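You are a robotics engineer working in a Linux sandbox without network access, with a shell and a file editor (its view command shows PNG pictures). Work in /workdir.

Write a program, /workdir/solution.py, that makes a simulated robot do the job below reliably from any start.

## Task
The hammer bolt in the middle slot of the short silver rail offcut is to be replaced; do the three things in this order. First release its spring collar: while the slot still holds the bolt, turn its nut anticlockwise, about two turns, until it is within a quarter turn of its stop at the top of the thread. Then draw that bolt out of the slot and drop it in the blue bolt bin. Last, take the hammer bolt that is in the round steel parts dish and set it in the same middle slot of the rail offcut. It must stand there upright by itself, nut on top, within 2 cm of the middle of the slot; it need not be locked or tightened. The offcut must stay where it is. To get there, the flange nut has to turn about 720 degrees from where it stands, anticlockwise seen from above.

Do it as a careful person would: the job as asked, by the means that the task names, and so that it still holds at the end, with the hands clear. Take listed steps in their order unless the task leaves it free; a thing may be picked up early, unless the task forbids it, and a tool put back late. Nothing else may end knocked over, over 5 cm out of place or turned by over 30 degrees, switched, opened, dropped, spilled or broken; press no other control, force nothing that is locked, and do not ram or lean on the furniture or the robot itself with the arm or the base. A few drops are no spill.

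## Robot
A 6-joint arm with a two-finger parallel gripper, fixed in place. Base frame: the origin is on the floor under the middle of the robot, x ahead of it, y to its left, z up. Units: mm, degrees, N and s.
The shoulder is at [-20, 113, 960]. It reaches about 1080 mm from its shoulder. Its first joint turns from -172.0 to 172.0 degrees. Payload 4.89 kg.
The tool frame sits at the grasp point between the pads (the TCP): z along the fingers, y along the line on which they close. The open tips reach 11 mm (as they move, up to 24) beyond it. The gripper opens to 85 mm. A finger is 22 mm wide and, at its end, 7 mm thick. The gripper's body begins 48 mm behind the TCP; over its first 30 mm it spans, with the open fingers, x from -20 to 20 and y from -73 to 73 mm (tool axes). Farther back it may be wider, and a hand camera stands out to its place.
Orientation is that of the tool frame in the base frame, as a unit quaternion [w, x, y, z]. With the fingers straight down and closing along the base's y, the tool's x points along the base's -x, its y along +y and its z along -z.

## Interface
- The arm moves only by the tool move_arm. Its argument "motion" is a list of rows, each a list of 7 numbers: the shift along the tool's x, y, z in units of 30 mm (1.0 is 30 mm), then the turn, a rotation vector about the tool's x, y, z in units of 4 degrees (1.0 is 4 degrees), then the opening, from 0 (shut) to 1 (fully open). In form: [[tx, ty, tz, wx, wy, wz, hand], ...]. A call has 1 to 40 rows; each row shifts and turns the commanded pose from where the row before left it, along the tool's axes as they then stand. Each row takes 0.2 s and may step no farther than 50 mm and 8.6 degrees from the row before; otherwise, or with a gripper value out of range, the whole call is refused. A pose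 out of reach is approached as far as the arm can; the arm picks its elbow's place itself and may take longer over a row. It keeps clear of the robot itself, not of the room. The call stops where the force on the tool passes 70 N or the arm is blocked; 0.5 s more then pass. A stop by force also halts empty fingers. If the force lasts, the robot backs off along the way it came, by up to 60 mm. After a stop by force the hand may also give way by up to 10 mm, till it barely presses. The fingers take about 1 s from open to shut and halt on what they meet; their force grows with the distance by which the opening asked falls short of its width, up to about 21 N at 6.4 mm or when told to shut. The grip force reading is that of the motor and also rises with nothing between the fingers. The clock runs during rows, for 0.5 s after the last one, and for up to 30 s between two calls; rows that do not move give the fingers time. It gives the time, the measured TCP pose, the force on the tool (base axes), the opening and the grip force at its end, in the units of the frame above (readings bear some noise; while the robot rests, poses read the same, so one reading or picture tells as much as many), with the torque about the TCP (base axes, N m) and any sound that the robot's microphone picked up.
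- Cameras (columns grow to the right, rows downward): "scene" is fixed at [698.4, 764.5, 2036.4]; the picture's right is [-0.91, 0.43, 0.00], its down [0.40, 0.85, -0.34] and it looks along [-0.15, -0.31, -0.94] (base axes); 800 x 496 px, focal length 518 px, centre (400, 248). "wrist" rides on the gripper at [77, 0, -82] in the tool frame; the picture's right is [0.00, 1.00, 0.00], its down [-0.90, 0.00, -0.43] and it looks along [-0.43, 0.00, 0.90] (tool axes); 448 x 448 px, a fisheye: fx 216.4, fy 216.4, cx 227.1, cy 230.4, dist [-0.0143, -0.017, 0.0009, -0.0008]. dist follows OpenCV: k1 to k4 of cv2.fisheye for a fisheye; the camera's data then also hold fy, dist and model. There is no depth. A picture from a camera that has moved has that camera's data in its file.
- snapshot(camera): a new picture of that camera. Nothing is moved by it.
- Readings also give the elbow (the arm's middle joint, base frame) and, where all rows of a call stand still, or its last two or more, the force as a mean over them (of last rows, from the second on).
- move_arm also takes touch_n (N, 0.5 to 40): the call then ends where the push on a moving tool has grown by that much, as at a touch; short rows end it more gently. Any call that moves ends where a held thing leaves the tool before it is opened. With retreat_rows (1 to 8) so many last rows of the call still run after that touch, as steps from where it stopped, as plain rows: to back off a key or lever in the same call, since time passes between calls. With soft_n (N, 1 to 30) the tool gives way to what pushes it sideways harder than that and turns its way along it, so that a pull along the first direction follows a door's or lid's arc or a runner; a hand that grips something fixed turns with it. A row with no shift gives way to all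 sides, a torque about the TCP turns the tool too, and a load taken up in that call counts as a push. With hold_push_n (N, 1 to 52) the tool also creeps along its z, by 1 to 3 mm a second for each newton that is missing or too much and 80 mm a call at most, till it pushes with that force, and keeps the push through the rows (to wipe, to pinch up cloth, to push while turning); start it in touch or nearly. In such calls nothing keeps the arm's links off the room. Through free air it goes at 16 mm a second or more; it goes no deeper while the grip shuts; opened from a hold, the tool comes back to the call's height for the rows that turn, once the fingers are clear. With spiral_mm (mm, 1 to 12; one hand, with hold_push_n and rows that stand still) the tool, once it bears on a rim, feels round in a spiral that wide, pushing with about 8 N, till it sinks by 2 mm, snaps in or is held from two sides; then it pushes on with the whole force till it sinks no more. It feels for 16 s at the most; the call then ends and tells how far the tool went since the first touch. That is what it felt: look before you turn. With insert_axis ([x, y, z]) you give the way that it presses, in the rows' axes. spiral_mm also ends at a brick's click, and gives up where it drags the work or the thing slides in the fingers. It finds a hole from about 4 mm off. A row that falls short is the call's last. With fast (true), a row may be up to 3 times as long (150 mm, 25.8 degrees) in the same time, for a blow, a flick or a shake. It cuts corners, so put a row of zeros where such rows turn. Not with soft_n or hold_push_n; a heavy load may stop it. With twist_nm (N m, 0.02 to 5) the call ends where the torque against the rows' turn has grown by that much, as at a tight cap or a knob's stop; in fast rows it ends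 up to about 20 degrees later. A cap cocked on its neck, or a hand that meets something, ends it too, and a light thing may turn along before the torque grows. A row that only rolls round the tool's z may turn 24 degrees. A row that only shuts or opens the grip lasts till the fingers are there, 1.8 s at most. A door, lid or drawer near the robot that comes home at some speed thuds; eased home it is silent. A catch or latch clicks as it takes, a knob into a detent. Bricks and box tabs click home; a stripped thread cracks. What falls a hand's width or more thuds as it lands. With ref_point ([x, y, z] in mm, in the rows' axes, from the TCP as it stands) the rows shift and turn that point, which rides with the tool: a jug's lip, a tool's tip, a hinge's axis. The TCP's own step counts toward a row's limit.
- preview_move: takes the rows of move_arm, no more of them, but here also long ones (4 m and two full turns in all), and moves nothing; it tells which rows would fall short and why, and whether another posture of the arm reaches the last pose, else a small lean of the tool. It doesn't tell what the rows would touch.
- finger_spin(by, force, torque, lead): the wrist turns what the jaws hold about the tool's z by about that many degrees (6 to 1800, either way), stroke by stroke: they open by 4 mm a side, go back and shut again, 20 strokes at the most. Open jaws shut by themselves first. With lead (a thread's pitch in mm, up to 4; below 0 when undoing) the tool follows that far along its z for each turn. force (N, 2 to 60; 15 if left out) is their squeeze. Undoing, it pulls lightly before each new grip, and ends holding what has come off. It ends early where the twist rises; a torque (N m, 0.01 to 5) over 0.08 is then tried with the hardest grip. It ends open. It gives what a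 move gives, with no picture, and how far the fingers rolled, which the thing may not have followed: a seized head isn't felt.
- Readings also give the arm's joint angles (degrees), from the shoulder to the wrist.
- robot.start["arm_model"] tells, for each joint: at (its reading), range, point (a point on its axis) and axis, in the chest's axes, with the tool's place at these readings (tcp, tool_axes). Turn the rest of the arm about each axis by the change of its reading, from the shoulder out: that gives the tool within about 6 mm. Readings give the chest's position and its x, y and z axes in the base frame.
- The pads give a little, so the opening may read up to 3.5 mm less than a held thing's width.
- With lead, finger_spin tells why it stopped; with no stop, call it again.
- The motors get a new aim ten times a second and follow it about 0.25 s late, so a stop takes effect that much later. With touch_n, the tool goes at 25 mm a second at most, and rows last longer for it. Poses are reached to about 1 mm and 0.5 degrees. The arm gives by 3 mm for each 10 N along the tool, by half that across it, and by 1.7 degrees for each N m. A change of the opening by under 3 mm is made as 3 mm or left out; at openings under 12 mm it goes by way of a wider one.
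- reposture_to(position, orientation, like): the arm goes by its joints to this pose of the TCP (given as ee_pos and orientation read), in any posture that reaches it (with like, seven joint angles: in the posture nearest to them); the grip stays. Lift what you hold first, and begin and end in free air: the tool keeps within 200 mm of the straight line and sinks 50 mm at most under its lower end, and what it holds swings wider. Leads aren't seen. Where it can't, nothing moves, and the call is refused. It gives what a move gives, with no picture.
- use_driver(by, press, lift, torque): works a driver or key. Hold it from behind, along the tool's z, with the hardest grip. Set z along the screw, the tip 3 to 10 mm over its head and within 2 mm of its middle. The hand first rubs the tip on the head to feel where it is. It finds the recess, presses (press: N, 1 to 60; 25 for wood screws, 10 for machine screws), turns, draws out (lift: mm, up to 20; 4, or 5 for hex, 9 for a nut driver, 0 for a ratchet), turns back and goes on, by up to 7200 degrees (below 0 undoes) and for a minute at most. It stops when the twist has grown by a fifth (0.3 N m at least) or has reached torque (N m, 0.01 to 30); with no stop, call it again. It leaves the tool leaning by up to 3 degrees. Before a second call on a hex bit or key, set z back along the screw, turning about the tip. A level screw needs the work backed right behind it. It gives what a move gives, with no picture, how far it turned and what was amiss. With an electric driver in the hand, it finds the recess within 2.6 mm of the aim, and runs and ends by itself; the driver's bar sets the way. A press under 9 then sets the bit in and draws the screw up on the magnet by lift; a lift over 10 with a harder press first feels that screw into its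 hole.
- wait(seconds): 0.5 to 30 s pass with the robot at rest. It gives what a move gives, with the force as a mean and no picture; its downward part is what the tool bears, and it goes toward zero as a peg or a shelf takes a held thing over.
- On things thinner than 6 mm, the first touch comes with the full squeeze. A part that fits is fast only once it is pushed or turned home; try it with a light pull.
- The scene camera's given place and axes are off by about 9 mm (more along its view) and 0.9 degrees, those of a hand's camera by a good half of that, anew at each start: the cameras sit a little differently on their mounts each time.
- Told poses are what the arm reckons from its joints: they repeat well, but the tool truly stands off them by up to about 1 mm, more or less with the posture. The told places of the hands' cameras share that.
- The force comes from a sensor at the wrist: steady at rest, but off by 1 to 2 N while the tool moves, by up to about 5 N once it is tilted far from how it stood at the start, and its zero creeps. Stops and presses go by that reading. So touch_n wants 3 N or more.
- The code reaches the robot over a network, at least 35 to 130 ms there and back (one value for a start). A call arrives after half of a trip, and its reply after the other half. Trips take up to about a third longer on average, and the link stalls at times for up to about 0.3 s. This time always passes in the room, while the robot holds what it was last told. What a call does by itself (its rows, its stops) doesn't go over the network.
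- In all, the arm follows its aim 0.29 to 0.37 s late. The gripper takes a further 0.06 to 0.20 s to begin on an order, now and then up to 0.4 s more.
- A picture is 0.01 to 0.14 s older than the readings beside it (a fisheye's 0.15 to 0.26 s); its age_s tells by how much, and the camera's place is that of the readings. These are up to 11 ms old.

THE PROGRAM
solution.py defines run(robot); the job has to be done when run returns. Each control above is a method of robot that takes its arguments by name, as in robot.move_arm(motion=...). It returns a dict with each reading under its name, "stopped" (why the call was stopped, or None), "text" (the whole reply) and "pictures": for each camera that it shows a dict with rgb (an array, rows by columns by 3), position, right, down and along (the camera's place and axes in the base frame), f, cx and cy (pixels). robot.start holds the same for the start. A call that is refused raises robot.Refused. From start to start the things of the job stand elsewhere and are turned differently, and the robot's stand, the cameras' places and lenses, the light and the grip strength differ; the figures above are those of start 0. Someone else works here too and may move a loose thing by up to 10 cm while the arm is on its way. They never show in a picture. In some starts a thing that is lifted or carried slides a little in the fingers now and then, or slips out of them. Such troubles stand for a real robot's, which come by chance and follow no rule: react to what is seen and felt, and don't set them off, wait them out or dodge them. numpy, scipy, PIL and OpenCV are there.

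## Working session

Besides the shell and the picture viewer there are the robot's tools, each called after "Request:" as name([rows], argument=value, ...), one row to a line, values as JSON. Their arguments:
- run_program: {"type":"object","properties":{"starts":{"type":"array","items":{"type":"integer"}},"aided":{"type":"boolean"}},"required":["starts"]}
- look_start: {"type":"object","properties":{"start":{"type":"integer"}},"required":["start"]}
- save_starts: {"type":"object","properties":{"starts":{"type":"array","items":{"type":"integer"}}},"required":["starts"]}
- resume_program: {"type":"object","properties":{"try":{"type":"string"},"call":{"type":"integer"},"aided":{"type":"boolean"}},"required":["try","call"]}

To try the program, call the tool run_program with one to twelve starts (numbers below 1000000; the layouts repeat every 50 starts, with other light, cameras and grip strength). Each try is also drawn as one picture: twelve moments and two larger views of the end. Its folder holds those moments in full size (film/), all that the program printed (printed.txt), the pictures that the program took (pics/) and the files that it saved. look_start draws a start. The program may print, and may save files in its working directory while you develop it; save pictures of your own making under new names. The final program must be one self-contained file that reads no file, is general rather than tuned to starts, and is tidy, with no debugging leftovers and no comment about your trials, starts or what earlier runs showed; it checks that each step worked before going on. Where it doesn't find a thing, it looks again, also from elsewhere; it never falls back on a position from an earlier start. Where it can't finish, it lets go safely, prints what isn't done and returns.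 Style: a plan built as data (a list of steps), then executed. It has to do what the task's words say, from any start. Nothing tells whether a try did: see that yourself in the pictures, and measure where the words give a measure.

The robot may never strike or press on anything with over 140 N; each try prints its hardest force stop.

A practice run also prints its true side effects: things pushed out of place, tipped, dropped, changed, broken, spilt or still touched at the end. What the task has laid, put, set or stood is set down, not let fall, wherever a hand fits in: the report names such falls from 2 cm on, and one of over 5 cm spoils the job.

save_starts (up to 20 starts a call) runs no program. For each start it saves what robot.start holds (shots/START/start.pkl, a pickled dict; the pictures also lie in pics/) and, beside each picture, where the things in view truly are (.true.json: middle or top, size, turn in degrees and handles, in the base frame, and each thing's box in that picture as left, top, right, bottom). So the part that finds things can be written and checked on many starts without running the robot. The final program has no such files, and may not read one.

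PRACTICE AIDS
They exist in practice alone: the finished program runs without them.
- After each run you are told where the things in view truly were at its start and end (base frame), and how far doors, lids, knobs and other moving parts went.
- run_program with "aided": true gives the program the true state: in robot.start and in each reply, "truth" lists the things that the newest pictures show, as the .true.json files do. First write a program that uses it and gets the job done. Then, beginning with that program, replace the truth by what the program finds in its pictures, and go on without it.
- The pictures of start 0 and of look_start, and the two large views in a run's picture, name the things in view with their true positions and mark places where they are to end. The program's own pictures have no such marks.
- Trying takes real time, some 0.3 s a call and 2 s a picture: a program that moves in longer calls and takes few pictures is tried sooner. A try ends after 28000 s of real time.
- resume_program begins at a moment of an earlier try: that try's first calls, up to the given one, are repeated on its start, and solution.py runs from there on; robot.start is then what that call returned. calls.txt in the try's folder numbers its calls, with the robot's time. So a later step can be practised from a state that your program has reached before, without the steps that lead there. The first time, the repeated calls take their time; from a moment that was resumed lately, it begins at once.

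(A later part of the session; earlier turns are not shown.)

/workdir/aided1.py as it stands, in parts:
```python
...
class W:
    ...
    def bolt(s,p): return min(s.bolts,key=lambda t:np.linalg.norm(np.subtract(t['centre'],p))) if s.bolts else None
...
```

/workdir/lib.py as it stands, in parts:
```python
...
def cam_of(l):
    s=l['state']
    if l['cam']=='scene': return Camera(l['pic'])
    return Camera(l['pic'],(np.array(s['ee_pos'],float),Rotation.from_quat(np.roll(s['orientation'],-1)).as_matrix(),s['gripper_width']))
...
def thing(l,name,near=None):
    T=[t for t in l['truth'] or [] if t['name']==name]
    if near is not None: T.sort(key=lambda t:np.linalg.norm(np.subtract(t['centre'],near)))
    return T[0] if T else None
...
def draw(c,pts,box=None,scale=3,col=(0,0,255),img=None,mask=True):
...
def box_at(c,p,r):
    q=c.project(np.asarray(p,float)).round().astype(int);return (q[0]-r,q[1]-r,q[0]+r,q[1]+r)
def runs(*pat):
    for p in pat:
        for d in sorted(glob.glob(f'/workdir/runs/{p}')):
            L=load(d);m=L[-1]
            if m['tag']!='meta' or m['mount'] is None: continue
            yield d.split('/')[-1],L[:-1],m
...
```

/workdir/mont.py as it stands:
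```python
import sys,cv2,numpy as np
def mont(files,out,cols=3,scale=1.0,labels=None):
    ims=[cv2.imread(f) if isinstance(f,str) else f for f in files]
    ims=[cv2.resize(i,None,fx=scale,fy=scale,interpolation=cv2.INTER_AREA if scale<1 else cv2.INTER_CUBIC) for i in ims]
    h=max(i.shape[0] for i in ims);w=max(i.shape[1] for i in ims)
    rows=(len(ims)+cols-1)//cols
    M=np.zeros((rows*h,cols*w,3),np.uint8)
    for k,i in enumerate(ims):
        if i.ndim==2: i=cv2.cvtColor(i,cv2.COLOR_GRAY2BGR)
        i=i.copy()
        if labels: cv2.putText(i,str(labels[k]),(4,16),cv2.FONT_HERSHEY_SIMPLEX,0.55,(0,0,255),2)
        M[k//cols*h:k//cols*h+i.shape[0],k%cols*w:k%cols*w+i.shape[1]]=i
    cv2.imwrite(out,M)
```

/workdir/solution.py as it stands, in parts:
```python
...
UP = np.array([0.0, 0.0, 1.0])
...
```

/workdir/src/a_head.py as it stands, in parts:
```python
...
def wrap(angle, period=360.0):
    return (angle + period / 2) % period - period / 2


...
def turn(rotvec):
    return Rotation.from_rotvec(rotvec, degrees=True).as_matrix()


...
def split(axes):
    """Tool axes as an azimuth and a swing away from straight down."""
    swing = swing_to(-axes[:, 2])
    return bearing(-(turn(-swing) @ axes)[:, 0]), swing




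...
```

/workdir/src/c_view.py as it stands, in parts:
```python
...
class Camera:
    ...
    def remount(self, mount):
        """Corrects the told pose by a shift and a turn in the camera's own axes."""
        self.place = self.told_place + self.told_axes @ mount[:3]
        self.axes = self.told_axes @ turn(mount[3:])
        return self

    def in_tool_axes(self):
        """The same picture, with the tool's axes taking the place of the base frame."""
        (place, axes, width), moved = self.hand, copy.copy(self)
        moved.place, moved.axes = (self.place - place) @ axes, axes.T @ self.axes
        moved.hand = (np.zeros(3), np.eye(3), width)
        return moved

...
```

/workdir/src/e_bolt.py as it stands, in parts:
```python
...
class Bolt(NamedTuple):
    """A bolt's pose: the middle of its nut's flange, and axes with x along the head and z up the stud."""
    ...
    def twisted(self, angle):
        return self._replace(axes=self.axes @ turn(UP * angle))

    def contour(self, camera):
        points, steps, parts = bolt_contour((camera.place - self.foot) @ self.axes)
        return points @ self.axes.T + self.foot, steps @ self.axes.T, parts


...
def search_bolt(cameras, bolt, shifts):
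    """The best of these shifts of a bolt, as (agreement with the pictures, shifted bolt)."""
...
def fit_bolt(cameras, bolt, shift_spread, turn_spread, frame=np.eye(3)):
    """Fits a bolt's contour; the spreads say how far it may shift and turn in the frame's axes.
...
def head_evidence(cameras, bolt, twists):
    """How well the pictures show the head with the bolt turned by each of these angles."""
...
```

```bash
cd /workdir && cat src/g_job.py dev.py lib.py t18.py
```

```text
# ---------------------------------------------------------------- the job

class Job(Workplace):
    """The steps of the job."""

    def __init__(self, robot):
        super().__init__(robot)
        self.old_bolt = None
        self.held = None        # the bolt in the fingers, in the tool's axes

    @property
    def offcut(self):
        return self.seen[OFFCUT.name]

    # ---- getting ready

    def survey_bench(self):
        camera = Camera(self.robot.start["pictures"]["scene"])
        for kind in KINDS:
            for pose in self.spot(camera, kind, self.arm.column, REACH)[:1]:
                self.seen[kind.name] = pose
        self.find(OFFCUT)

    def feel_offcut_height(self):
        """Touches the offcut's bare top lightly, which fixes the height of everything else."""
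        arm = self.arm
        spots = [self.offcut.place + self.offcut.axes @ [x, y, 0] for x in (-75, 75) for y in (-20, 20)]
        spot = min(spots, key=lambda s: np.linalg.norm(s - arm.column))
        place = at_height(spot, self.bench + OFFCUT.height + FINGERTIP + 35)
        arm.opening = 0.0
        self.travel(place)
        if not self.feel(place - UP * 65, touch_n=4):
            raise Trouble("the offcut's top wasn't felt")
        self.bench = lowest_fingertip(arm.place, arm.axes) - OFFCUT.height
        self.go(arm.aim + UP * 60)

    def measure_offcut(self):
        """Views the offcut from all round, for its pose, its bolt and the wrist camera's true mount."""
        arm, top = self.arm, self.bench + OFFCUT.height
        arm.opening = arm.FULL_OPENING
        for aside in (0, 25, -25):
            self.mount, views = None, []
            centre = (self.find(OFFCUT) if aside else self.offcut).place
            for side, rise in ((0, 150), (-115, 82), (0, 82), (115, 82)):
                place = at_height(centre, top + rise)
                self.travel(place, arm.within_reach(place, fingers_down(arm.outward(place) + side + aside)))
                camera = self.look()
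                views += [(camera, pose) for pose in self.spot(camera, OFFCUT, centre, 40)[:1]]
            if len(views) < 4:
                continue
            match, self.mount, self.seen[OFFCUT.name] = calibrate(views, top)
            cameras = [camera.remount(self.mount) for camera, _ in views[1:]]
            flange = self.offcut.place + UP * (FLANGE_HEIGHT - SEAT_DEPTH - PITCH * NUT_TRAVEL / 360)
            bolt_match, bolt = search_bolt(cameras, Bolt(flange, self.offcut.axes), grid(12, 0.5))
            if match > GOOD_MATCH and bolt_match > 0.7 * BOLT_MATCH:
                self.old_bolt = bolt
                return
        raise Trouble("the offcut and its bolt couldn't be measured")

    # ---- the old bolt

    def least_lean(self, point, azimuths, depth):
        """The least lean with which the hand gets to a grip and 30 mm above it, or None."""
        return next((lean for lean in range(0, 42, 2) if all(
            self.arm.reaches(*grip_pose(point + UP * 30, azimuth, lean, depth)) for azimuth in azimuths)), None)

    def release_collar(self):
        """Turns the nut by its flats, stroke by stroke, until its stop is felt."""
        arm, flange = self.arm, self.old_bolt.flange
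        outward = arm.outward(flange)
        lean = self.least_lean(flange + UP * 5, (outward - 30, outward + 30), FINGERTIP)
        if lean is None:
            raise Trouble("the nut is out of reach")
        first, last = (outward - 30, outward + 30) if lean else (outward - 60, outward + 60)
        flats, turned, stops, misgrips = self.offcut.yaw, 0.0, 0, 0
        arm.opening = 36.0
        while turned < 1.4 * NUT_TRAVEL and misgrips < 6:
            azimuth = first + (flats - first + 5) % 60 - 5
            tips = flange + UP * (3.2 + 9 * np.tan(np.radians(lean)) + PITCH * turned / 360)
            place, axes = grip_pose(tips, azimuth, lean, FINGERTIP)
            if arm.aim[2] > place[2] + 10:
                self.travel(place + UP * 28, axes)
                self.descend(place)
            else:
                self.go(place, axes)
            width = arm.open_to(0.0)
            if width < FLATS_WIDTH - 3.5:
                raise Trouble("the fingers missed the nut")
            if width > FLATS_WIDTH + 1.0:
                flats, misgrips = flats + 17, misgrips + 1
                flange = flange + UP * (width > FLANGE_WIDTH - 3)
                arm.open_to(36.0)
                continue
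            stopped = arm.swivel(flange, last - azimuth, PITCH * (last - azimuth) / 360, twist_nm=0.12)
            stroke = wrap(split(arm.axes)[0] - azimuth)
            arm.open_to(36.0)
            flats, turned = azimuth + stroke, turned + stroke
            stops = (stops + 1 if stroke < 25 else 1) if stopped else 0
            if stops >= (1 if abs(turned - NUT_TRAVEL) < 45 else 2):
                self.old_bolt = self.old_bolt._replace(flange=flange + UP * PITCH * turned / 360)
                return
        raise Trouble("the nut's stop wasn't felt")

    def descend(self, place):
        if self.feel(place, step=4.0, touch_n=6):
            self.go(self.arm.aim + UP * 30)
            raise Trouble("the open fingers met something")

    def draw_out_old_bolt(self):
        """Takes the bolt by its flange and lifts it, easing its head through the slot."""
        arm, flange = self.arm, self.old_bolt.flange
        outward = arm.outward(flange)
        place, axes = grip_pose(flange, outward, self.least_lean(flange, [outward], FLANGE_DEPTH), FLANGE_DEPTH)
        arm.open_to(WORK_OPENING)
        self.go(at_height(place, arm.aim[2]), axes)
        self.descend(place)
        if abs(arm.open_to(0.0) - FLANGE_WIDTH) > 3:
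            raise Trouble("the fingers missed the old bolt's flange")
        for side, twist in ((0, 0), (0, -3), (0.8, -3), (-0.8, -3), (0, -7), (1.5, 0), (-1.5, 0), (0, 4)):
            start = place + side * self.offcut.axes[:, 1]
            self.go(start, turn(UP * twist) @ axes)
            if not self.feel(start + UP * 28, step=3.0, touch_n=10):
                return self.check_hold()
        raise Trouble("the old bolt doesn't come out of the slot")

    def check_hold(self):
        if self.arm.width < 6:
            raise Slipped("the bolt slipped out of the fingers")

    def drop_in_bin(self):
        """Lets the bolt go inside the bin, as low down as the hand safely gets."""
        arm, pose, choices = self.arm, self.find(BIN), []
        for offset in itertools.product((-30, 0, 20, 50), (-20, 0, 20), [0]):
            for height in range(75, 200, 5):
                place = at_height(pose.place + pose.axes @ offset, self.bench + height)
                axes = arm.within_reach(place + UP * 40, fingers_down(arm.outward(place)))
                if self.clearance(place, axes, WORK_OPENING) > 10:
                    choices.append((height + 0.2 * np.linalg.norm(np.subtract(offset, (20, 0, 0))), place, axes))
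                    break
        if not choices:
            raise Trouble("the hand doesn't get into the bin")
        _, place, axes = min(choices, key=lambda choice: choice[0])
        above = at_height(place, self.bench + TRAVEL_HEIGHT)
        self.travel(above, arm.within_reach(above, axes))
        self.check_hold()
        self.feel(place, axes, step=5.0, touch_n=6)
        arm.open_to(WORK_OPENING)
        self.go(above, arm.within_reach(above, axes))

    # ---- the new bolt

    def insertion_grip(self):
        """The lean, and the head's twist in the fingers, with which the slot is best reached."""
        flange = self.offcut.place + UP * FLANGE_HEIGHT
        outward, grips = self.arm.outward(flange), []
        for twist in range(-40, 41, 5):
            azimuth = outward + wrap(self.offcut.yaw - twist - outward, 180)
            lean = self.least_lean(flange - UP * 15, (azimuth - 5, azimuth + 5), FLANGE_DEPTH)
            if lean is not None:
                grips.append((lean + 0.7 * abs(twist), lean, twist))
        if not grips:
            raise Trouble("the slot is out of reach")
        return min(grips)[1:]

    def take_standing(self, bolt):
        """Grips a standing bolt by its flange, with its head lying the way that the slot needs."""
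        arm, (lean, twist) = self.arm, self.insertion_grip()
        outward = arm.outward(bolt.flange)
        azimuth = outward + wrap(bearing(bolt.axes[:, 0]) - twist - outward, 180)
        poses = [grip_pose(bolt.flange, azimuth + half_turn, lean, FLANGE_DEPTH) for half_turn in (0, 180)
                 if abs(wrap(azimuth + half_turn - outward)) < 160]
        place, axes = max(poses, key=lambda p: min(self.clearance(*p, WORK_OPENING), 10) - 99 * (not arm.reaches(*p)))
        arm.opening = WORK_OPENING
        self.travel(place + UP * 40, axes)
        self.descend(place)
        if abs(arm.open_to(0.0) - FLANGE_WIDTH) > 3:
            raise Trouble("the fingers missed the new bolt's flange")
        self.held = Bolt(UP * FLANGE_DEPTH, axes.T @ turn(UP * (split(axes)[0] + twist)))
        self.go(place + UP * 20, step=8.0)
        self.check_hold()

    def take_new_bolt(self):
        dish = self.find(DISH)
        bolt = self.standing_bolt(at_height(dish.place, self.bench + DISH.floor), 45)
        if bolt is None:
            raise Trouble("no bolt stands in the dish")
        self.take_standing(bolt)

    def pose_for(self, foot, yaw):
        """The tool's pose that stands the held bolt on this foot point, its head along the yaw."""
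        poses = []
        for half_turn in (0, 180):
            axes = turn(UP * (yaw + half_turn)) @ self.held.axes.T
            poses.append((foot - axes @ self.held.foot, axes))
        return min(poses, key=lambda pose: abs(wrap(split(pose[1])[0] - self.arm.outward(foot))))

    def measure_held(self):
        """Sees how the bolt sits in the fingers now, against the bench and against the offcut's top."""
        arm, offcut, cameras = self.arm, self.offcut, []
        across = offcut.axes[:, 1] * np.sign(offcut.axes[:, 1] @ (arm.column - offcut.place))
        for side in (90, 28):
            place, axes = self.pose_for(offcut.place + side * across + UP * 50, offcut.yaw)
            self.travel(place, arm.within_reach(place, axes))
            self.check_hold()
            cameras.append(self.look().in_tool_axes())
        held = find_held_bolt(cameras, self.held)
        if held is None:
            raise Trouble("the bolt can't be made out in the fingers")
        self.held = held

    def set_in_slot(self):
        """Lowers the head into the slot; where it lands on the edge, lifts and tries a little aside."""
        arm = self.arm
        for tries in PECKS:
            self.check_offcut()
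            self.measure_held()
            offcut = self.offcut
            for side, twist in tries:
                place, axes = self.pose_for(offcut.place + side * offcut.axes[:, 1], offcut.yaw + twist)
                if arm.aim[2] > place[2] + 20:
                    self.go(place + UP * 15, axes)
                self.go(at_height(arm.aim, place[2] + 5), step=8.0)
                self.go(place + UP * 5, axes)
                touched = self.feel(place - UP * (SEAT_DEPTH + 4), step=1.2, touch_n=4)
                depth = offcut.place[2] - (arm.place + arm.axes @ self.held.foot)[2]
                if touched and depth > 0.6 * SEAT_DEPTH:
                    self.go(arm.aim + UP * 0.7)
                    arm.open_to(WORK_OPENING)
                    self.held = None
                    return self.go(arm.aim + UP * 40, arm.within_reach(arm.aim + UP * 40, axes), step=10.0)
            self.go(at_height(arm.aim, place[2] + 15), step=8.0)
        raise Trouble("the head doesn't find its way into the slot")

    def check_offcut(self):
        """Looks whether the offcut still stands as it was measured, and follows it if not."""
        before = self.offcut
        now = self.find(OFFCUT)
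        if np.linalg.norm(now.place - before.place) < 3 and abs(wrap(now.yaw - before.yaw, 180)) < 1.5:
            self.seen[OFFCUT.name] = before
        else:
            self.seen[OFFCUT.name] = now._replace(place=at_height(now.place, before.place[2]))

    def check_new_bolt(self):
        seat = self.offcut.place - UP * SEAT_DEPTH
        bolt = self.standing_bolt(seat, 20, np.arange(0, SEAT_DEPTH + 1, 2.0))
        if bolt is None or bolt.foot[2] > seat[2] + 4 or np.linalg.norm(bolt.foot - seat) > 15:
            raise Trouble("the new bolt isn't seated")

    def clear_hand(self):
        self.hover(at_height(self.arm.aim, self.bench + 300))


# Sideways shifts and twists to try; before each round the offcut and the held bolt are measured anew.
PECKS = [[(0, 0), (0.8, 0), (-0.8, 0), (0, 3), (0, -3)],
         [(0, 0), (0.7, 2.5), (-0.7, -2.5), (0.7, -2.5), (-0.7, 2.5), (1.6, 0), (-1.6, 0)],
         [(0, 0), (0, 5.5), (0, -5.5), (1.5, 3), (-1.5, -3), (1.5, -3), (-1.5, 3), (2.5, 0), (-2.5, 0)]]
import pickle
class Trace:
    def __init__(s,r):
        s.r=r; s.start=r.start; s.Refused=r.Refused; s.f=open('trace.txt','w'); s.n=0; s.log=[]; s.tag=''; s.state={k:v for k,v in r.start.items() if k!='pictures'}; s.truth=r.start.get('truth')
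    def note(s,*a): print('#',*a,file=s.f,flush=True)
    def dump(s): pickle.dump(s.log,open('log.pkl','wb'))
    def __getattr__(s,name):
        def call(**k):
            r=getattr(s.r,name)(**k); s.n+=1
            kk={a:b for a,b in k.items() if a!='motion'}
            if 'motion' in k:
                m=np.array(k['motion']); kk['n']=len(m); kk['sum']=(m.sum(0)[:6]*[30,30,30,4,4,4]).round(1).tolist(); kk['h']=round(float(m[-1,6])*85)
            if 'ee_pos' in r:
                s.state={a:b for a,b in r.items() if a!='pictures'}
                az,sw=split(Rotation.from_quat(np.roll(r['orientation'],-1)).as_matrix())
                known={'stopped','text','t','ee_pos','orientation','ft_force','moment','gripper_width','finger_force','joint angles','elbow',"joints allow a turn about the tool's z of",'chest position','chest axes','truth','pictures','mean force'}
                print(s.n,*kk.values(),'> t',r['t'],r['ee_pos'],'az',round(az,1),'tilt',round(np.linalg.norm(sw),1),'F',r['ft_force'],'Mz',r['moment'][2],'w',r['gripper_width'],r['finger_force'],'j6',r['joint angles'][-1],(r['stopped'] or '')[:50],{a:b for a,b in r.items() if a not in known} or '',file=s.f,flush=True)
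            elif name=='snapshot':
                s.truth=r.get('truth')
                s.log.append(dict(tag=s.tag,n=s.n,cam=k['camera'],pic=r['pictures'][k['camera']],state=s.state,truth=s.truth))
                print(s.n,'snap',len(s.log)-1,k['camera'],s.tag,file=s.f,flush=True)
            else: print(s.n,name,kk,r['text'][:200],file=s.f,flush=True)
            return r
        return call
def run(robot):
    r=Trace(robot);j=Job(r)
    try: job(r,j)
    except Exception:
        import traceback; print(traceback.format_exc()[-300:])
    r.log.append(dict(tag='meta',mount=j.mount,bench=j.bench,seen={k:(p.place,p.yaw) for k,p in j.seen.items()},cam=None,truth=None))
    r.dump()
import pickle,glob,json,time
for _f in sorted(glob.glob('/workdir/src/[a-y]_*.py')): exec(compile(open(_f).read(),_f,'exec'))
from mont import mont
def cam_of(l):
    s=l['state']
    if l['cam']=='scene': return Camera(l['pic'])
    return Camera(l['pic'],(np.array(s['ee_pos'],float),Rotation.from_quat(np.roll(s['orientation'],-1)).as_matrix(),s['gripper_width']))
def load(p):
    L=pickle.load(open(p if p.endswith('pkl') else p+'/log.pkl','rb'))
    for l in L:
        if 'reply' in l: l['truth']=l['reply'].get('truth')
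    return L
def thing(l,name,near=None):
    T=[t for t in l['truth'] or [] if t['name']==name]
    if near is not None: T.sort(key=lambda t:np.linalg.norm(np.subtract(t['centre'],near)))
    return T[0] if T else None
def ortho(c,centre,yaw,w,h,res):
    a=(np.arange(int(w/res))+.5)*res-w/2;b=(np.arange(int(h/res))+.5)*res-h/2
    P=np.asarray(centre,float)+a[None,:,None]*heading(yaw)-b[:,None,None]*heading(yaw+90)
    q=c.project(P).astype(np.float32)
    return cv2.remap(c.lens['rgb'],q[...,0],q[...,1],cv2.INTER_CUBIC)[...,::-1].copy()
def draw(c,pts,box=None,scale=3,col=(0,0,255),img=None,mask=True):
    im=c.lens['rgb'][...,::-1]
    x0,y0,x1,y1=box or (0,0,im.shape[1],im.shape[0])
    if img is None:
        M=np.float32([[scale,0,-x0*scale+(scale-1)/2],[0,scale,-y0*scale+(scale-1)/2]])
        img=cv2.warpAffine(im,M,(int((x1-x0)*scale),int((y1-y0)*scale)),flags=cv2.INTER_CUBIC)
    if pts is not None:
        pts=np.asarray(pts,float)
        for p in c.project(pts[c.shows(pts)] if mask else pts):
            q=(p-[x0,y0])*scale+(scale-1)/2
            cv2.circle(img,(int(round(q[0]*16)),int(round(q[1]*16))),14,col,-1,cv2.LINE_AA,4)
    return img
def box_at(c,p,r):
    q=c.project(np.asarray(p,float)).round().astype(int);return (q[0]-r,q[1]-r,q[0]+r,q[1]+r)
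def runs(*pat):
    for p in pat:
        for d in sorted(glob.glob(f'/workdir/runs/{p}')):
            L=load(d);m=L[-1]
            if m['tag']!='meta' or m['mount'] is None: continue
            yield d.split('/')[-1],L[:-1],m
def slope_at(c,P,S):
    px=c.project(P);al=c.project(P+S)-px;al/=np.linalg.norm(al,axis=-1,keepdims=True);n=al[...,::-1]*[1,-1]
    return np.linalg.norm(c.sample(c.tones,px+0.7*n)-c.sample(c.tones,px-0.7*n),axis=-1)/1.4
from lib import *
for name,L,m in runs('013_*','014_*'):
    o=[]
    for i,l in enumerate(L):
        if l['tag']=='held_mid':
            V=[l]+[x for x in L[i+1:i+2] if x['tag']=='held_rail'];C=[cam_of(x).remount(m['mount']) for x in V];b=thing(V[-1],'hammer bolt',V[-1]['state']['ee_pos']);tp,ta,w=C[-1].hand
            az=split(ta)[0];tw=wrap(b['yaw']-az,180)
            t0=time.time();B=find_held_bolt([c.in_tool_axes() for c in C],Bolt(UP*11,ta.T@turn(UP*az)))
            if B is None: o.append(f'[None tw{tw:.0f}]');continue
            W=Bolt(tp+ta@B.flange,ta@B.axes);_,sup=fit_bolt([c.in_tool_axes() for c in C],B,[.01]*3,[.01]*3)
            o.append(f"[tw{tw:.0f} e{wrap(bearing(W.axes[:,0])-b['yaw'],180):.1f} ft{((W.foot-b['centre']+UP*26)@turn(UP*az)).round(1)} tilt{W.tilt:.1f} h{sup[HEAD].sum():.0f} w{sup[WASHER].mean():.2f}]")
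    print(name[4:],*o,round(time.time()-t0,1))
```

```bash
cd /workdir && cat t14.py; cat exp2.py; python t18.py
```

```text
from lib import *
for name,L,m in runs('013_*','014_*'):
    o=[]
    for l in L:
        if l['tag'] in('held_mid','held_rail'):
            c=cam_of(l).remount(m['mount']);b=thing(l,'hammer bolt',l['state']['ee_pos']);tp,ta,w=c.hand
            p=np.array(b['centre'])-UP*26;R0=turn(UP*b['yaw']);P,T,lab=bolt_contour((c.place-p)@R0);k=lab<=FLANGE;P,T=P[k],T[k]
            def arr(x):
                R=turn(x[3:])@R0;return [(c,(P-UP*35)@R.T+p+UP*35+x[:3],T@R.T)]
            x,(sup,)=fit_edges(arr,np.zeros(6),[2,2,2,2,2,8],(4,3,2,1.5))
            fl=(p+UP*35+x[:3]-tp)@ta;ft=(p+UP*35+x[:3]-35*turn(x[3:])[:,2]-tp)@ta
            o.append(f"[{fl[1]:.1f} {ft[1]:.1f} tr{((p-tp)@ta)[1]:.1f} z{x[2]:.1f} tw{x[5]:.1f}]")
    print(name[4:],*o)
def job(r,j):
    a=j.arm;rng=np.random.default_rng(int(abs(a.place[0]*10)))
    r.tag='find';j.survey_bench();j.feel_offcut_height();r.tag='cal';j.calibrate_camera()
    t=[t for t in r.truth if t['name']=='rail offcut'][0];o=j.seen[OFFCUT.name]
    print('bench',round(j.bench,1),'mount',j.mount.round(1),'err',(o.place-at_height(t['centre'],950)).round(1),round(wrap(o.yaw-t['yaw']),1))
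    a.opening=50;r.tag='dish';d=j.find(DISH)
    b=min([t for t in r.truth if t['name']=='hammer bolt'],key=lambda t:t['centre'][2]);c=at_height(b['centre'],864);out=a.outward(c)
    print('dish',(d.place-at_height(c,892)).round(1))
    for az,lean in((-120,0),(-60,20),(0,0),(0,30),(60,20),(120,0)):
        R=fingers_down(out+az,lean);j.travel(c+UP*(64+11*np.sin(np.radians(lean)))-FINGERTIP*R[:,2],R);r.tag=f'stand{lean}';j.look()
    for k in range(3):
        j.go(c+UP*90,fingers_down(out));r.tag='stand0';j.look()
        b=min([t for t in r.truth if t['name']=='hammer bolt'],key=lambda t:t['centre'][2]);c=at_height(b['centre'],864)
        if b['tilt']>3: return
        tw=[rng.uniform(-6,6),rng.uniform(-25,25),rng.uniform(-60,60)][k];lean=[0,0,rng.choice([0,25])][k]
        R=fingers_down(out+wrap(b['yaw']-out,180)-tw,lean);p=c+UP*35-11*R[:,2]+R[:,0]*rng.uniform(-2,2)
        j.go(p+UP*45,R);j.go(p,step=10);a.open_to(0);r.tag='held_dish';j.look()
        j.go(p+UP*60,step=15);r.tag='held_up';j.look()
        q=at_height(0.5*(p+o.place),1055);j.go(at_height(p,1055));j.go(q);r.tag='held_mid';j.look()
        if np.hypot(*(o.place-a.column)[:2])<850:
            q=o.place+o.axes@[0,30,110];j.go(q);r.tag='held_rail';j.look()
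        j.go(at_height(p,1055));j.go(p+UP*14);a.move(p-UP*3,step=1.5,touch_n=4);a.open_to(50);j.go(a.aim+UP*45)
start22 [tw-6 e2.5 ft[ 0.4  0.1 -1.3] tilt0.9 h50 w0.66] [tw4 e-0.3 ft[ 0.8 -0.4 -1.4] tilt0.6 h54 w0.74] [tw-0 e0.2 ft[-0.7 -0.3 -1.5] tilt6.6 h56 w0.66] 1.4
start23 [tw-1 e-1.0 ft[ 0.8 -0.4 -2.9] tilt0.9 h37 w0.54] [tw-18 e-1.9 ft[-0.2  0.  -0.5] tilt0.5 h33 w0.61] [None tw18] 1.4
start24 [tw4 e-3.4 ft[-0.  -0.2 -1. ] tilt0.7 h43 w0.66] [tw8 e-3.3 ft[ 1.2 -0.9 -1. ] tilt2.3 h49 w0.71] [None tw27] 1.4
start25 [None tw-2] [None tw-24] [None tw53] 1.8
start29 [tw0 e-0.6 ft[ 0.4 -0.  -1. ] tilt0.7 h51 w0.77] [tw-9 e0.1 ft[ 0.6  0.4 -0.9] tilt0.7 h42 w0.80] [tw-5 e3.4 ft[ 0.5  1.3 -0.6] tilt2.9 h55 w0.77] 1.7
start55 [tw-2 e1.0 ft[ 1.1 -1.4 -0.6] tilt0.5 h48 w0.70] [tw-3 e1.1 ft[ 1.3 -0.3 -1.6] tilt0.7 h52 w0.76] [tw9 e2.3 ft[ 1.8 -0.5 -1.6] tilt1.8 h67 w0.76] 1.5
start62 [tw-2 e0.4 ft[ 0.6  0.4 -2.4] tilt1.6 h48 w0.58] [tw-17 e55.3 ft[ 5.5 -0.9  1. ] tilt8.8 h35 w0.79] [None tw-48] 1.8
start8 [None tw-6] [None tw23] [tw-52 e-3.2 ft[ 0.4  0.9 -1.3] tilt5.1 h47 w0.67] 1.0
```

```bash
cd /workdir && cat mont.py && cat > t19.py <<'E'
from lib import *
ims=[]
for name,L,m in runs('013_*','014_*'):
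    for i,l in enumerate(L):
        if l['tag']=='held_mid' and name[4:] in('start25','start8','start62','start23'):
            V=[l]+[x for x in L[i+1:i+2] if x['tag']=='held_rail']
            for x in V:
                c=cam_of(x).remount(m['mount']);tp,ta,w=c.hand
                im=draw(c,None,box_at(c,tp+ta[:,2]*28,55),scale=2.4)
                b=thing(x,'hammer bolt',x['state']['ee_pos'])
                cv2.putText(im,f"{name[9:]} {wrap(b['yaw']-split(ta)[0],180):.0f} t{b['tilt']:.0f}",(3,14),0,.5,(0,255,255))
                ims.append(im)
W=6
while len(ims)%W: ims.append(ims[0]*0)
cv2.imwrite('v/a.png',np.vstack([np.hstack(ims[i:i+W]) for i in range(0,len(ims),W)]))
E
python t19.py
```

```text
import sys,cv2,numpy as np
def mont(files,out,cols=3,scale=1.0,labels=None):
    ims=[cv2.imread(f) if isinstance(f,str) else f for f in files]
    ims=[cv2.resize(i,None,fx=scale,fy=scale,interpolation=cv2.INTER_AREA if scale<1 else cv2.INTER_CUBIC) for i in ims]
    h=max(i.shape[0] for i in ims);w=max(i.shape[1] for i in ims)
    rows=(len(ims)+cols-1)//cols
    M=np.zeros((rows*h,cols*w,3),np.uint8)
    for k,i in enumerate(ims):
        if i.ndim==2: i=cv2.cvtColor(i,cv2.COLOR_GRAY2BGR)
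        i=i.copy()
        if labels: cv2.putText(i,str(labels[k]),(4,16),cv2.FONT_HERSHEY_SIMPLEX,0.55,(0,0,255),2)
        M[k//cols*h:k//cols*h+i.shape[0],k%cols*w:k%cols*w+i.shape[1]]=i
    cv2.imwrite(out,M)
```

View /workdir/v/a.png

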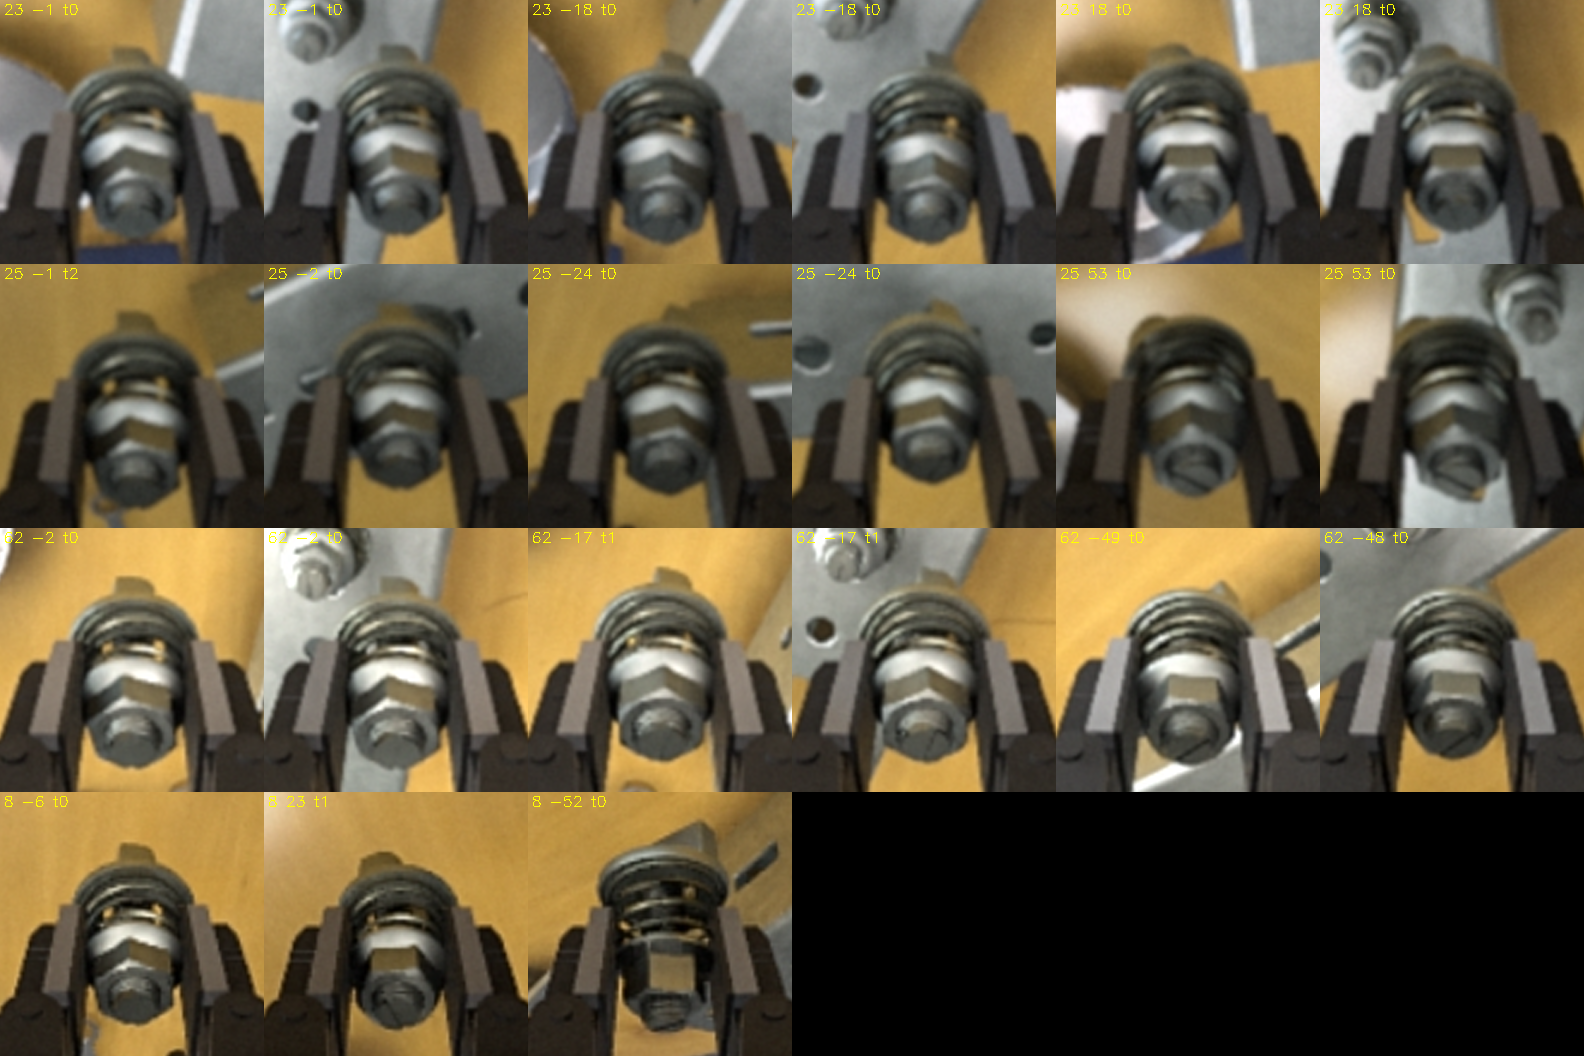

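```bash
cd /workdir && cat > t20.py <<'E'
from lib import *
def cases():
  for name,L,m in runs('013_*','014_*'):
    for i,l in enumerate(L):
        if l['tag']=='held_mid':
            V=[l]+[x for x in L[i+1:i+2] if x['tag']=='held_rail'];C=[cam_of(x).remount(m['mount']) for x in V];b=thing(V[-1],'hammer bolt',V[-1]['state']['ee_pos']);tp,ta,w=C[-1].hand
            az=split(ta)[0];tw=wrap(b['yaw']-az,180)
            true=Bolt((np.array(b['centre'])+UP*9-tp)@ta,ta.T@turn(UP*(az+tw)))
            yield name[9:],[c.in_tool_axes() for c in C],true,Bolt(UP*11,ta.T@turn(UP*az)),tw,b['tilt']
if __name__=='__main__':
  ims=[]
  for name,C,true,nom,tw,tilt in cases():
    last=nom
    slides = np.array([(x, 0, z) for x in np.arange(-8, 8.1, 0.5) for z in np.arange(-3, 24.1, 0.5)])
    F=[search_bolt(C, last._replace(axes=turn([0, t, 0]) @ last.axes), slides) for t in (0, -8, 8)]
    k=np.argmax([f[0] for f in F]);bolt=F[k][1]
    bolt2,sup=fit_bolt(C, bolt, [2, 0.3, 2], [1.5, 4, 0.01])
    twists = np.arange(-60, 61, 2);ev=head_evidence(C,bolt2,twists);ev0=head_evidence(C,true,twists)
    print(name,f'tw{tw:.0f}',true.flange.round(1),np.round([f[0] for f in F],2),bolt.flange,bolt2.flange.round(1),'best',twists[ev.argmax()],round(ev.max()),'true-centred',twists[ev0.argmax()],round(ev0.max()),[round(s.mean(),2) if len(s) else 0 for s in sup])
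    c=C[0];box=box_at(c,UP*28,50)
    im=draw(c,true.contour(c)[0],box,scale=2.6,col=(0,255,0));im=draw(c,bolt2.twisted(twists[ev.argmax()]).contour(c)[0],box,scale=2.6,img=im);ims.append(im)
  mont(ims,'v/a.png',6)
E
python t20.py
```

```text
22 tw-6 [ 0.6 -0.  11.6] [0.46 0.36 0.43] [-1.   0.  13.5] [-0.6 -0.  13.2] best 0 40 true-centred 2 39 [np.float64(0.84), np.float64(0.57), 0, np.float64(0.75), np.float64(0.6), np.float64(0.57)]
22 tw4 [-1.5  0.4 11.2] [0.5  0.38 0.38] [-3.  0. 13.] [-2.7 -0.1 12.6] best 2 42 true-centred 2 43 [np.float64(0.84), np.float64(0.68), 0, np.float64(0.82), np.float64(0.59), np.float64(0.65)]
22 tw-0 [-2.4  0.1 11. ] [0.49 0.4  0.49] [-4.5  0.  14.5] [-4.8 -0.  14.3] best 0 45 true-centred 0 49 [np.float64(0.81), np.float64(0.66), 0, np.float64(0.69), np.float64(0.36), np.float64(0.53)]
23 tw-1 [-0.2  0.1 10.7] [0.44 0.37 0.39] [-2.   0.  14.5] [-1.7  0.  13.8] best 0 33 true-centred 2 31 [np.float64(0.83), np.float64(0.5), 0, np.float64(0.79), np.float64(0.62), np.float64(0.65)]
23 tw-18 [-1.7 -0.2 10.7] [0.3  0.29 0.29] [-0.5  0.  10. ] [-1.1  0.  10.8] best -18 20 true-centred -2 18 [np.float64(0.26), np.float64(0.58), 0, np.float64(0.8), np.float64(0.63), np.float64(0.56)]
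23 tw18 [ 1.4  0.1 11.2] [0.37 0.37 0.28] [ 0.  0. 12.] [-0.1 -0.  12.3] best 50 21 true-centred 2 28 [np.float64(0.39), np.float64(0.73), 0, np.float64(0.74), np.float64(0.66), np.float64(0.69)]
24 tw4 [-2.8 -0.1 10.8] [0.44 0.36 0.35] [-3.5  0.  12. ] [-3.2 -0.  11.9] best 2 30 true-centred -2 32 [np.float64(0.89), np.float64(0.66), 0, np.float64(0.87), np.float64(0.63), np.float64(0.69)]
24 tw8 [ 1.1 -0.4 11.5] [0.38 0.37 0.29] [-2.  0. 14.] [-0.8 -0.1 13. ] best 4 30 true-centred 0 21 [np.float64(0.8), np.float64(0.68), 0, np.float64(0.79), np.float64(0.68), np.float64(0.62)]
24 tw27 [ 1.1 -0.  11.7] [0.33 0.38 0.26] [ 1.5  0.  10. ] [ 1.4  0.1 10.4] best 46 24 true-centred 2 32 [np.float64(0.5), np.float64(0.77), 0, np.float64(0.75), np.float64(0.63), np.float64(0.65)]
25 tw-2 [-0.9 -0.3 16.9] [0.37 0.33 0.33] [-8.  0. 27.] [-7.9  0.2 26.7] best 0 20 true-centred 2 17 [np.float64(0.42), np.float64(0.72), 0, np.float64(0.65), np.float64(0.38), np.float64(0.38)]
25 tw-24 [-0.6 -0.3 19.2] [0.33 0.32 0.29] [-8.   0.  27.5] [-8.3  0.2 27.3] best 58 21 true-centred -2 14 [np.float64(0.28), np.float64(0.68), 0, np.float64(0.6), np.float64(0.52), np.float64(0.57)]
25 tw53 [ 1.7 -0.3 11.6] [0.33 0.35 0.35] [-8.   0.  34.5] [-8.4  0.3 34.4] best 22 17 true-centred -4 41 [np.float64(0.8), np.float64(0.52), 0, np.float64(0.7), np.float64(0.39), np.float64(0.42)]
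29 tw0 [-0.  -0.3 11.7] [0.47 0.34 0.4 ] [-1.  0. 13.] [-0.8 -0.1 12.8] best 0 38 true-centred 0 38 [np.float64(0.91), np.float64(0.78), 0, np.float64(0.79), np.float64(0.59), np.float64(0.73)]
29 tw-9 [ 0.3 -0.5 11.7] [0.42 0.35 0.4 ] [ 0.  0. 12.] [-0.6  0.1 12.5] best -6 36 true-centred -2 30 [np.float64(0.54), np.float64(0.74), 0, np.float64(0.81), np.float64(0.73), np.float64(0.61)]
29 tw-5 [-1.6  0.1 10.6] [0.42 0.36 0.41] [-1.  0. 11.] [-0.9  0.1 10.7] best -2 51 true-centred -2 48 [np.float64(0.72), np.float64(0.76), 0, np.float64(0.75), np.float64(0.67), np.float64(0.53)]
55 tw-2 [ 2.   0.9 11.7] [0.46 0.36 0.38] [ 0.5  0.  12.5] [ 0.7 -0.1 12.4] best 0 37 true-centred 8 33 [np.float64(0.9), np.float64(0.7), 0, np.float64(0.78), np.float64(0.69), np.float64(0.66)]
55 tw-3 [ 0.6  0.  10.7] [0.45 0.37 0.41] [-1.5  0.  12.5] [-1.3 -0.1 12.4] best 0 37 true-centred 4 33 [np.float64(0.93), np.float64(0.75), 0, np.float64(0.85), np.float64(0.62), np.float64(0.73)]
55 tw9 [ 0.4 -0.1  9.6] [0.32 0.28 0.29] [-1.   0.  12.5] [-0.1  0.  11.8] best 12 48 true-centred 4 47 [np.float64(0.29), np.float64(0.73), 0, np.float64(0.8), np.float64(0.53), np.float64(0.57)]
62 tw-2 [-0.7 -0.  10.7] [0.44 0.37 0.38] [-2.5  0.  13.5] [-2.3  0.2 13.3] best 0 36 true-centred -2 35 [np.float64(0.87), np.float64(0.57), 0, np.float64(0.8), np.float64(0.66), np.float64(0.54)]
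62 tw-17 [ 1.3  0.3 10.8] [0.39 0.4  0.34] [ 1.   0.  10.5] [ 1.   0.1 10.4] best 38 22 true-centred 2 22 [np.float64(0.44), np.float64(0.79), 0, np.float64(0.68), np.float64(0.64), np.float64(0.7)]
62 tw-48 [-1.2  0.5 14.3] [0.32 0.35 0.28] [ 0.  0. 11.] [ 0.1  0.  10.9] best 30 25 true-centred -2 15 [np.float64(0.52), np.float64(0.84), 0, np.float64(0.59), np.float64(0.56), np.float64(0.52)]
8 tw-6 [-0.7 -0.4 10.7] [0.47 0.39 0.44] [-2.5  0.  14. ] [-2.   0.  13.2] best -2 19 true-centred -2 14 [np.float64(0.66), np.float64(0.83), 0, np.float64(0.85), np.float64(0.68), np.float64(0.64)]
8 tw23 [-1.7 -0.3 10.6] [0.38 0.36 0.31] [-4.  0. 14.] [-3.3 -0.  13.2] best 20 20 true-centred -4 20 [np.float64(0.43), np.float64(0.72), 0, np.float64(0.8), np.float64(0.59), np.float64(0.7)]
8 tw-52 [ 1.  -0.  10.2] [0.29 0.28 0.3 ] [-1.   0.  13.5] [-0.9  0.2 13.5] best -56 26 true-centred -18 27 [np.float64(0.1), np.float64(0.72), 0, np.float64(0.7), np.float64(0.44), np.float64(0.57)]
```

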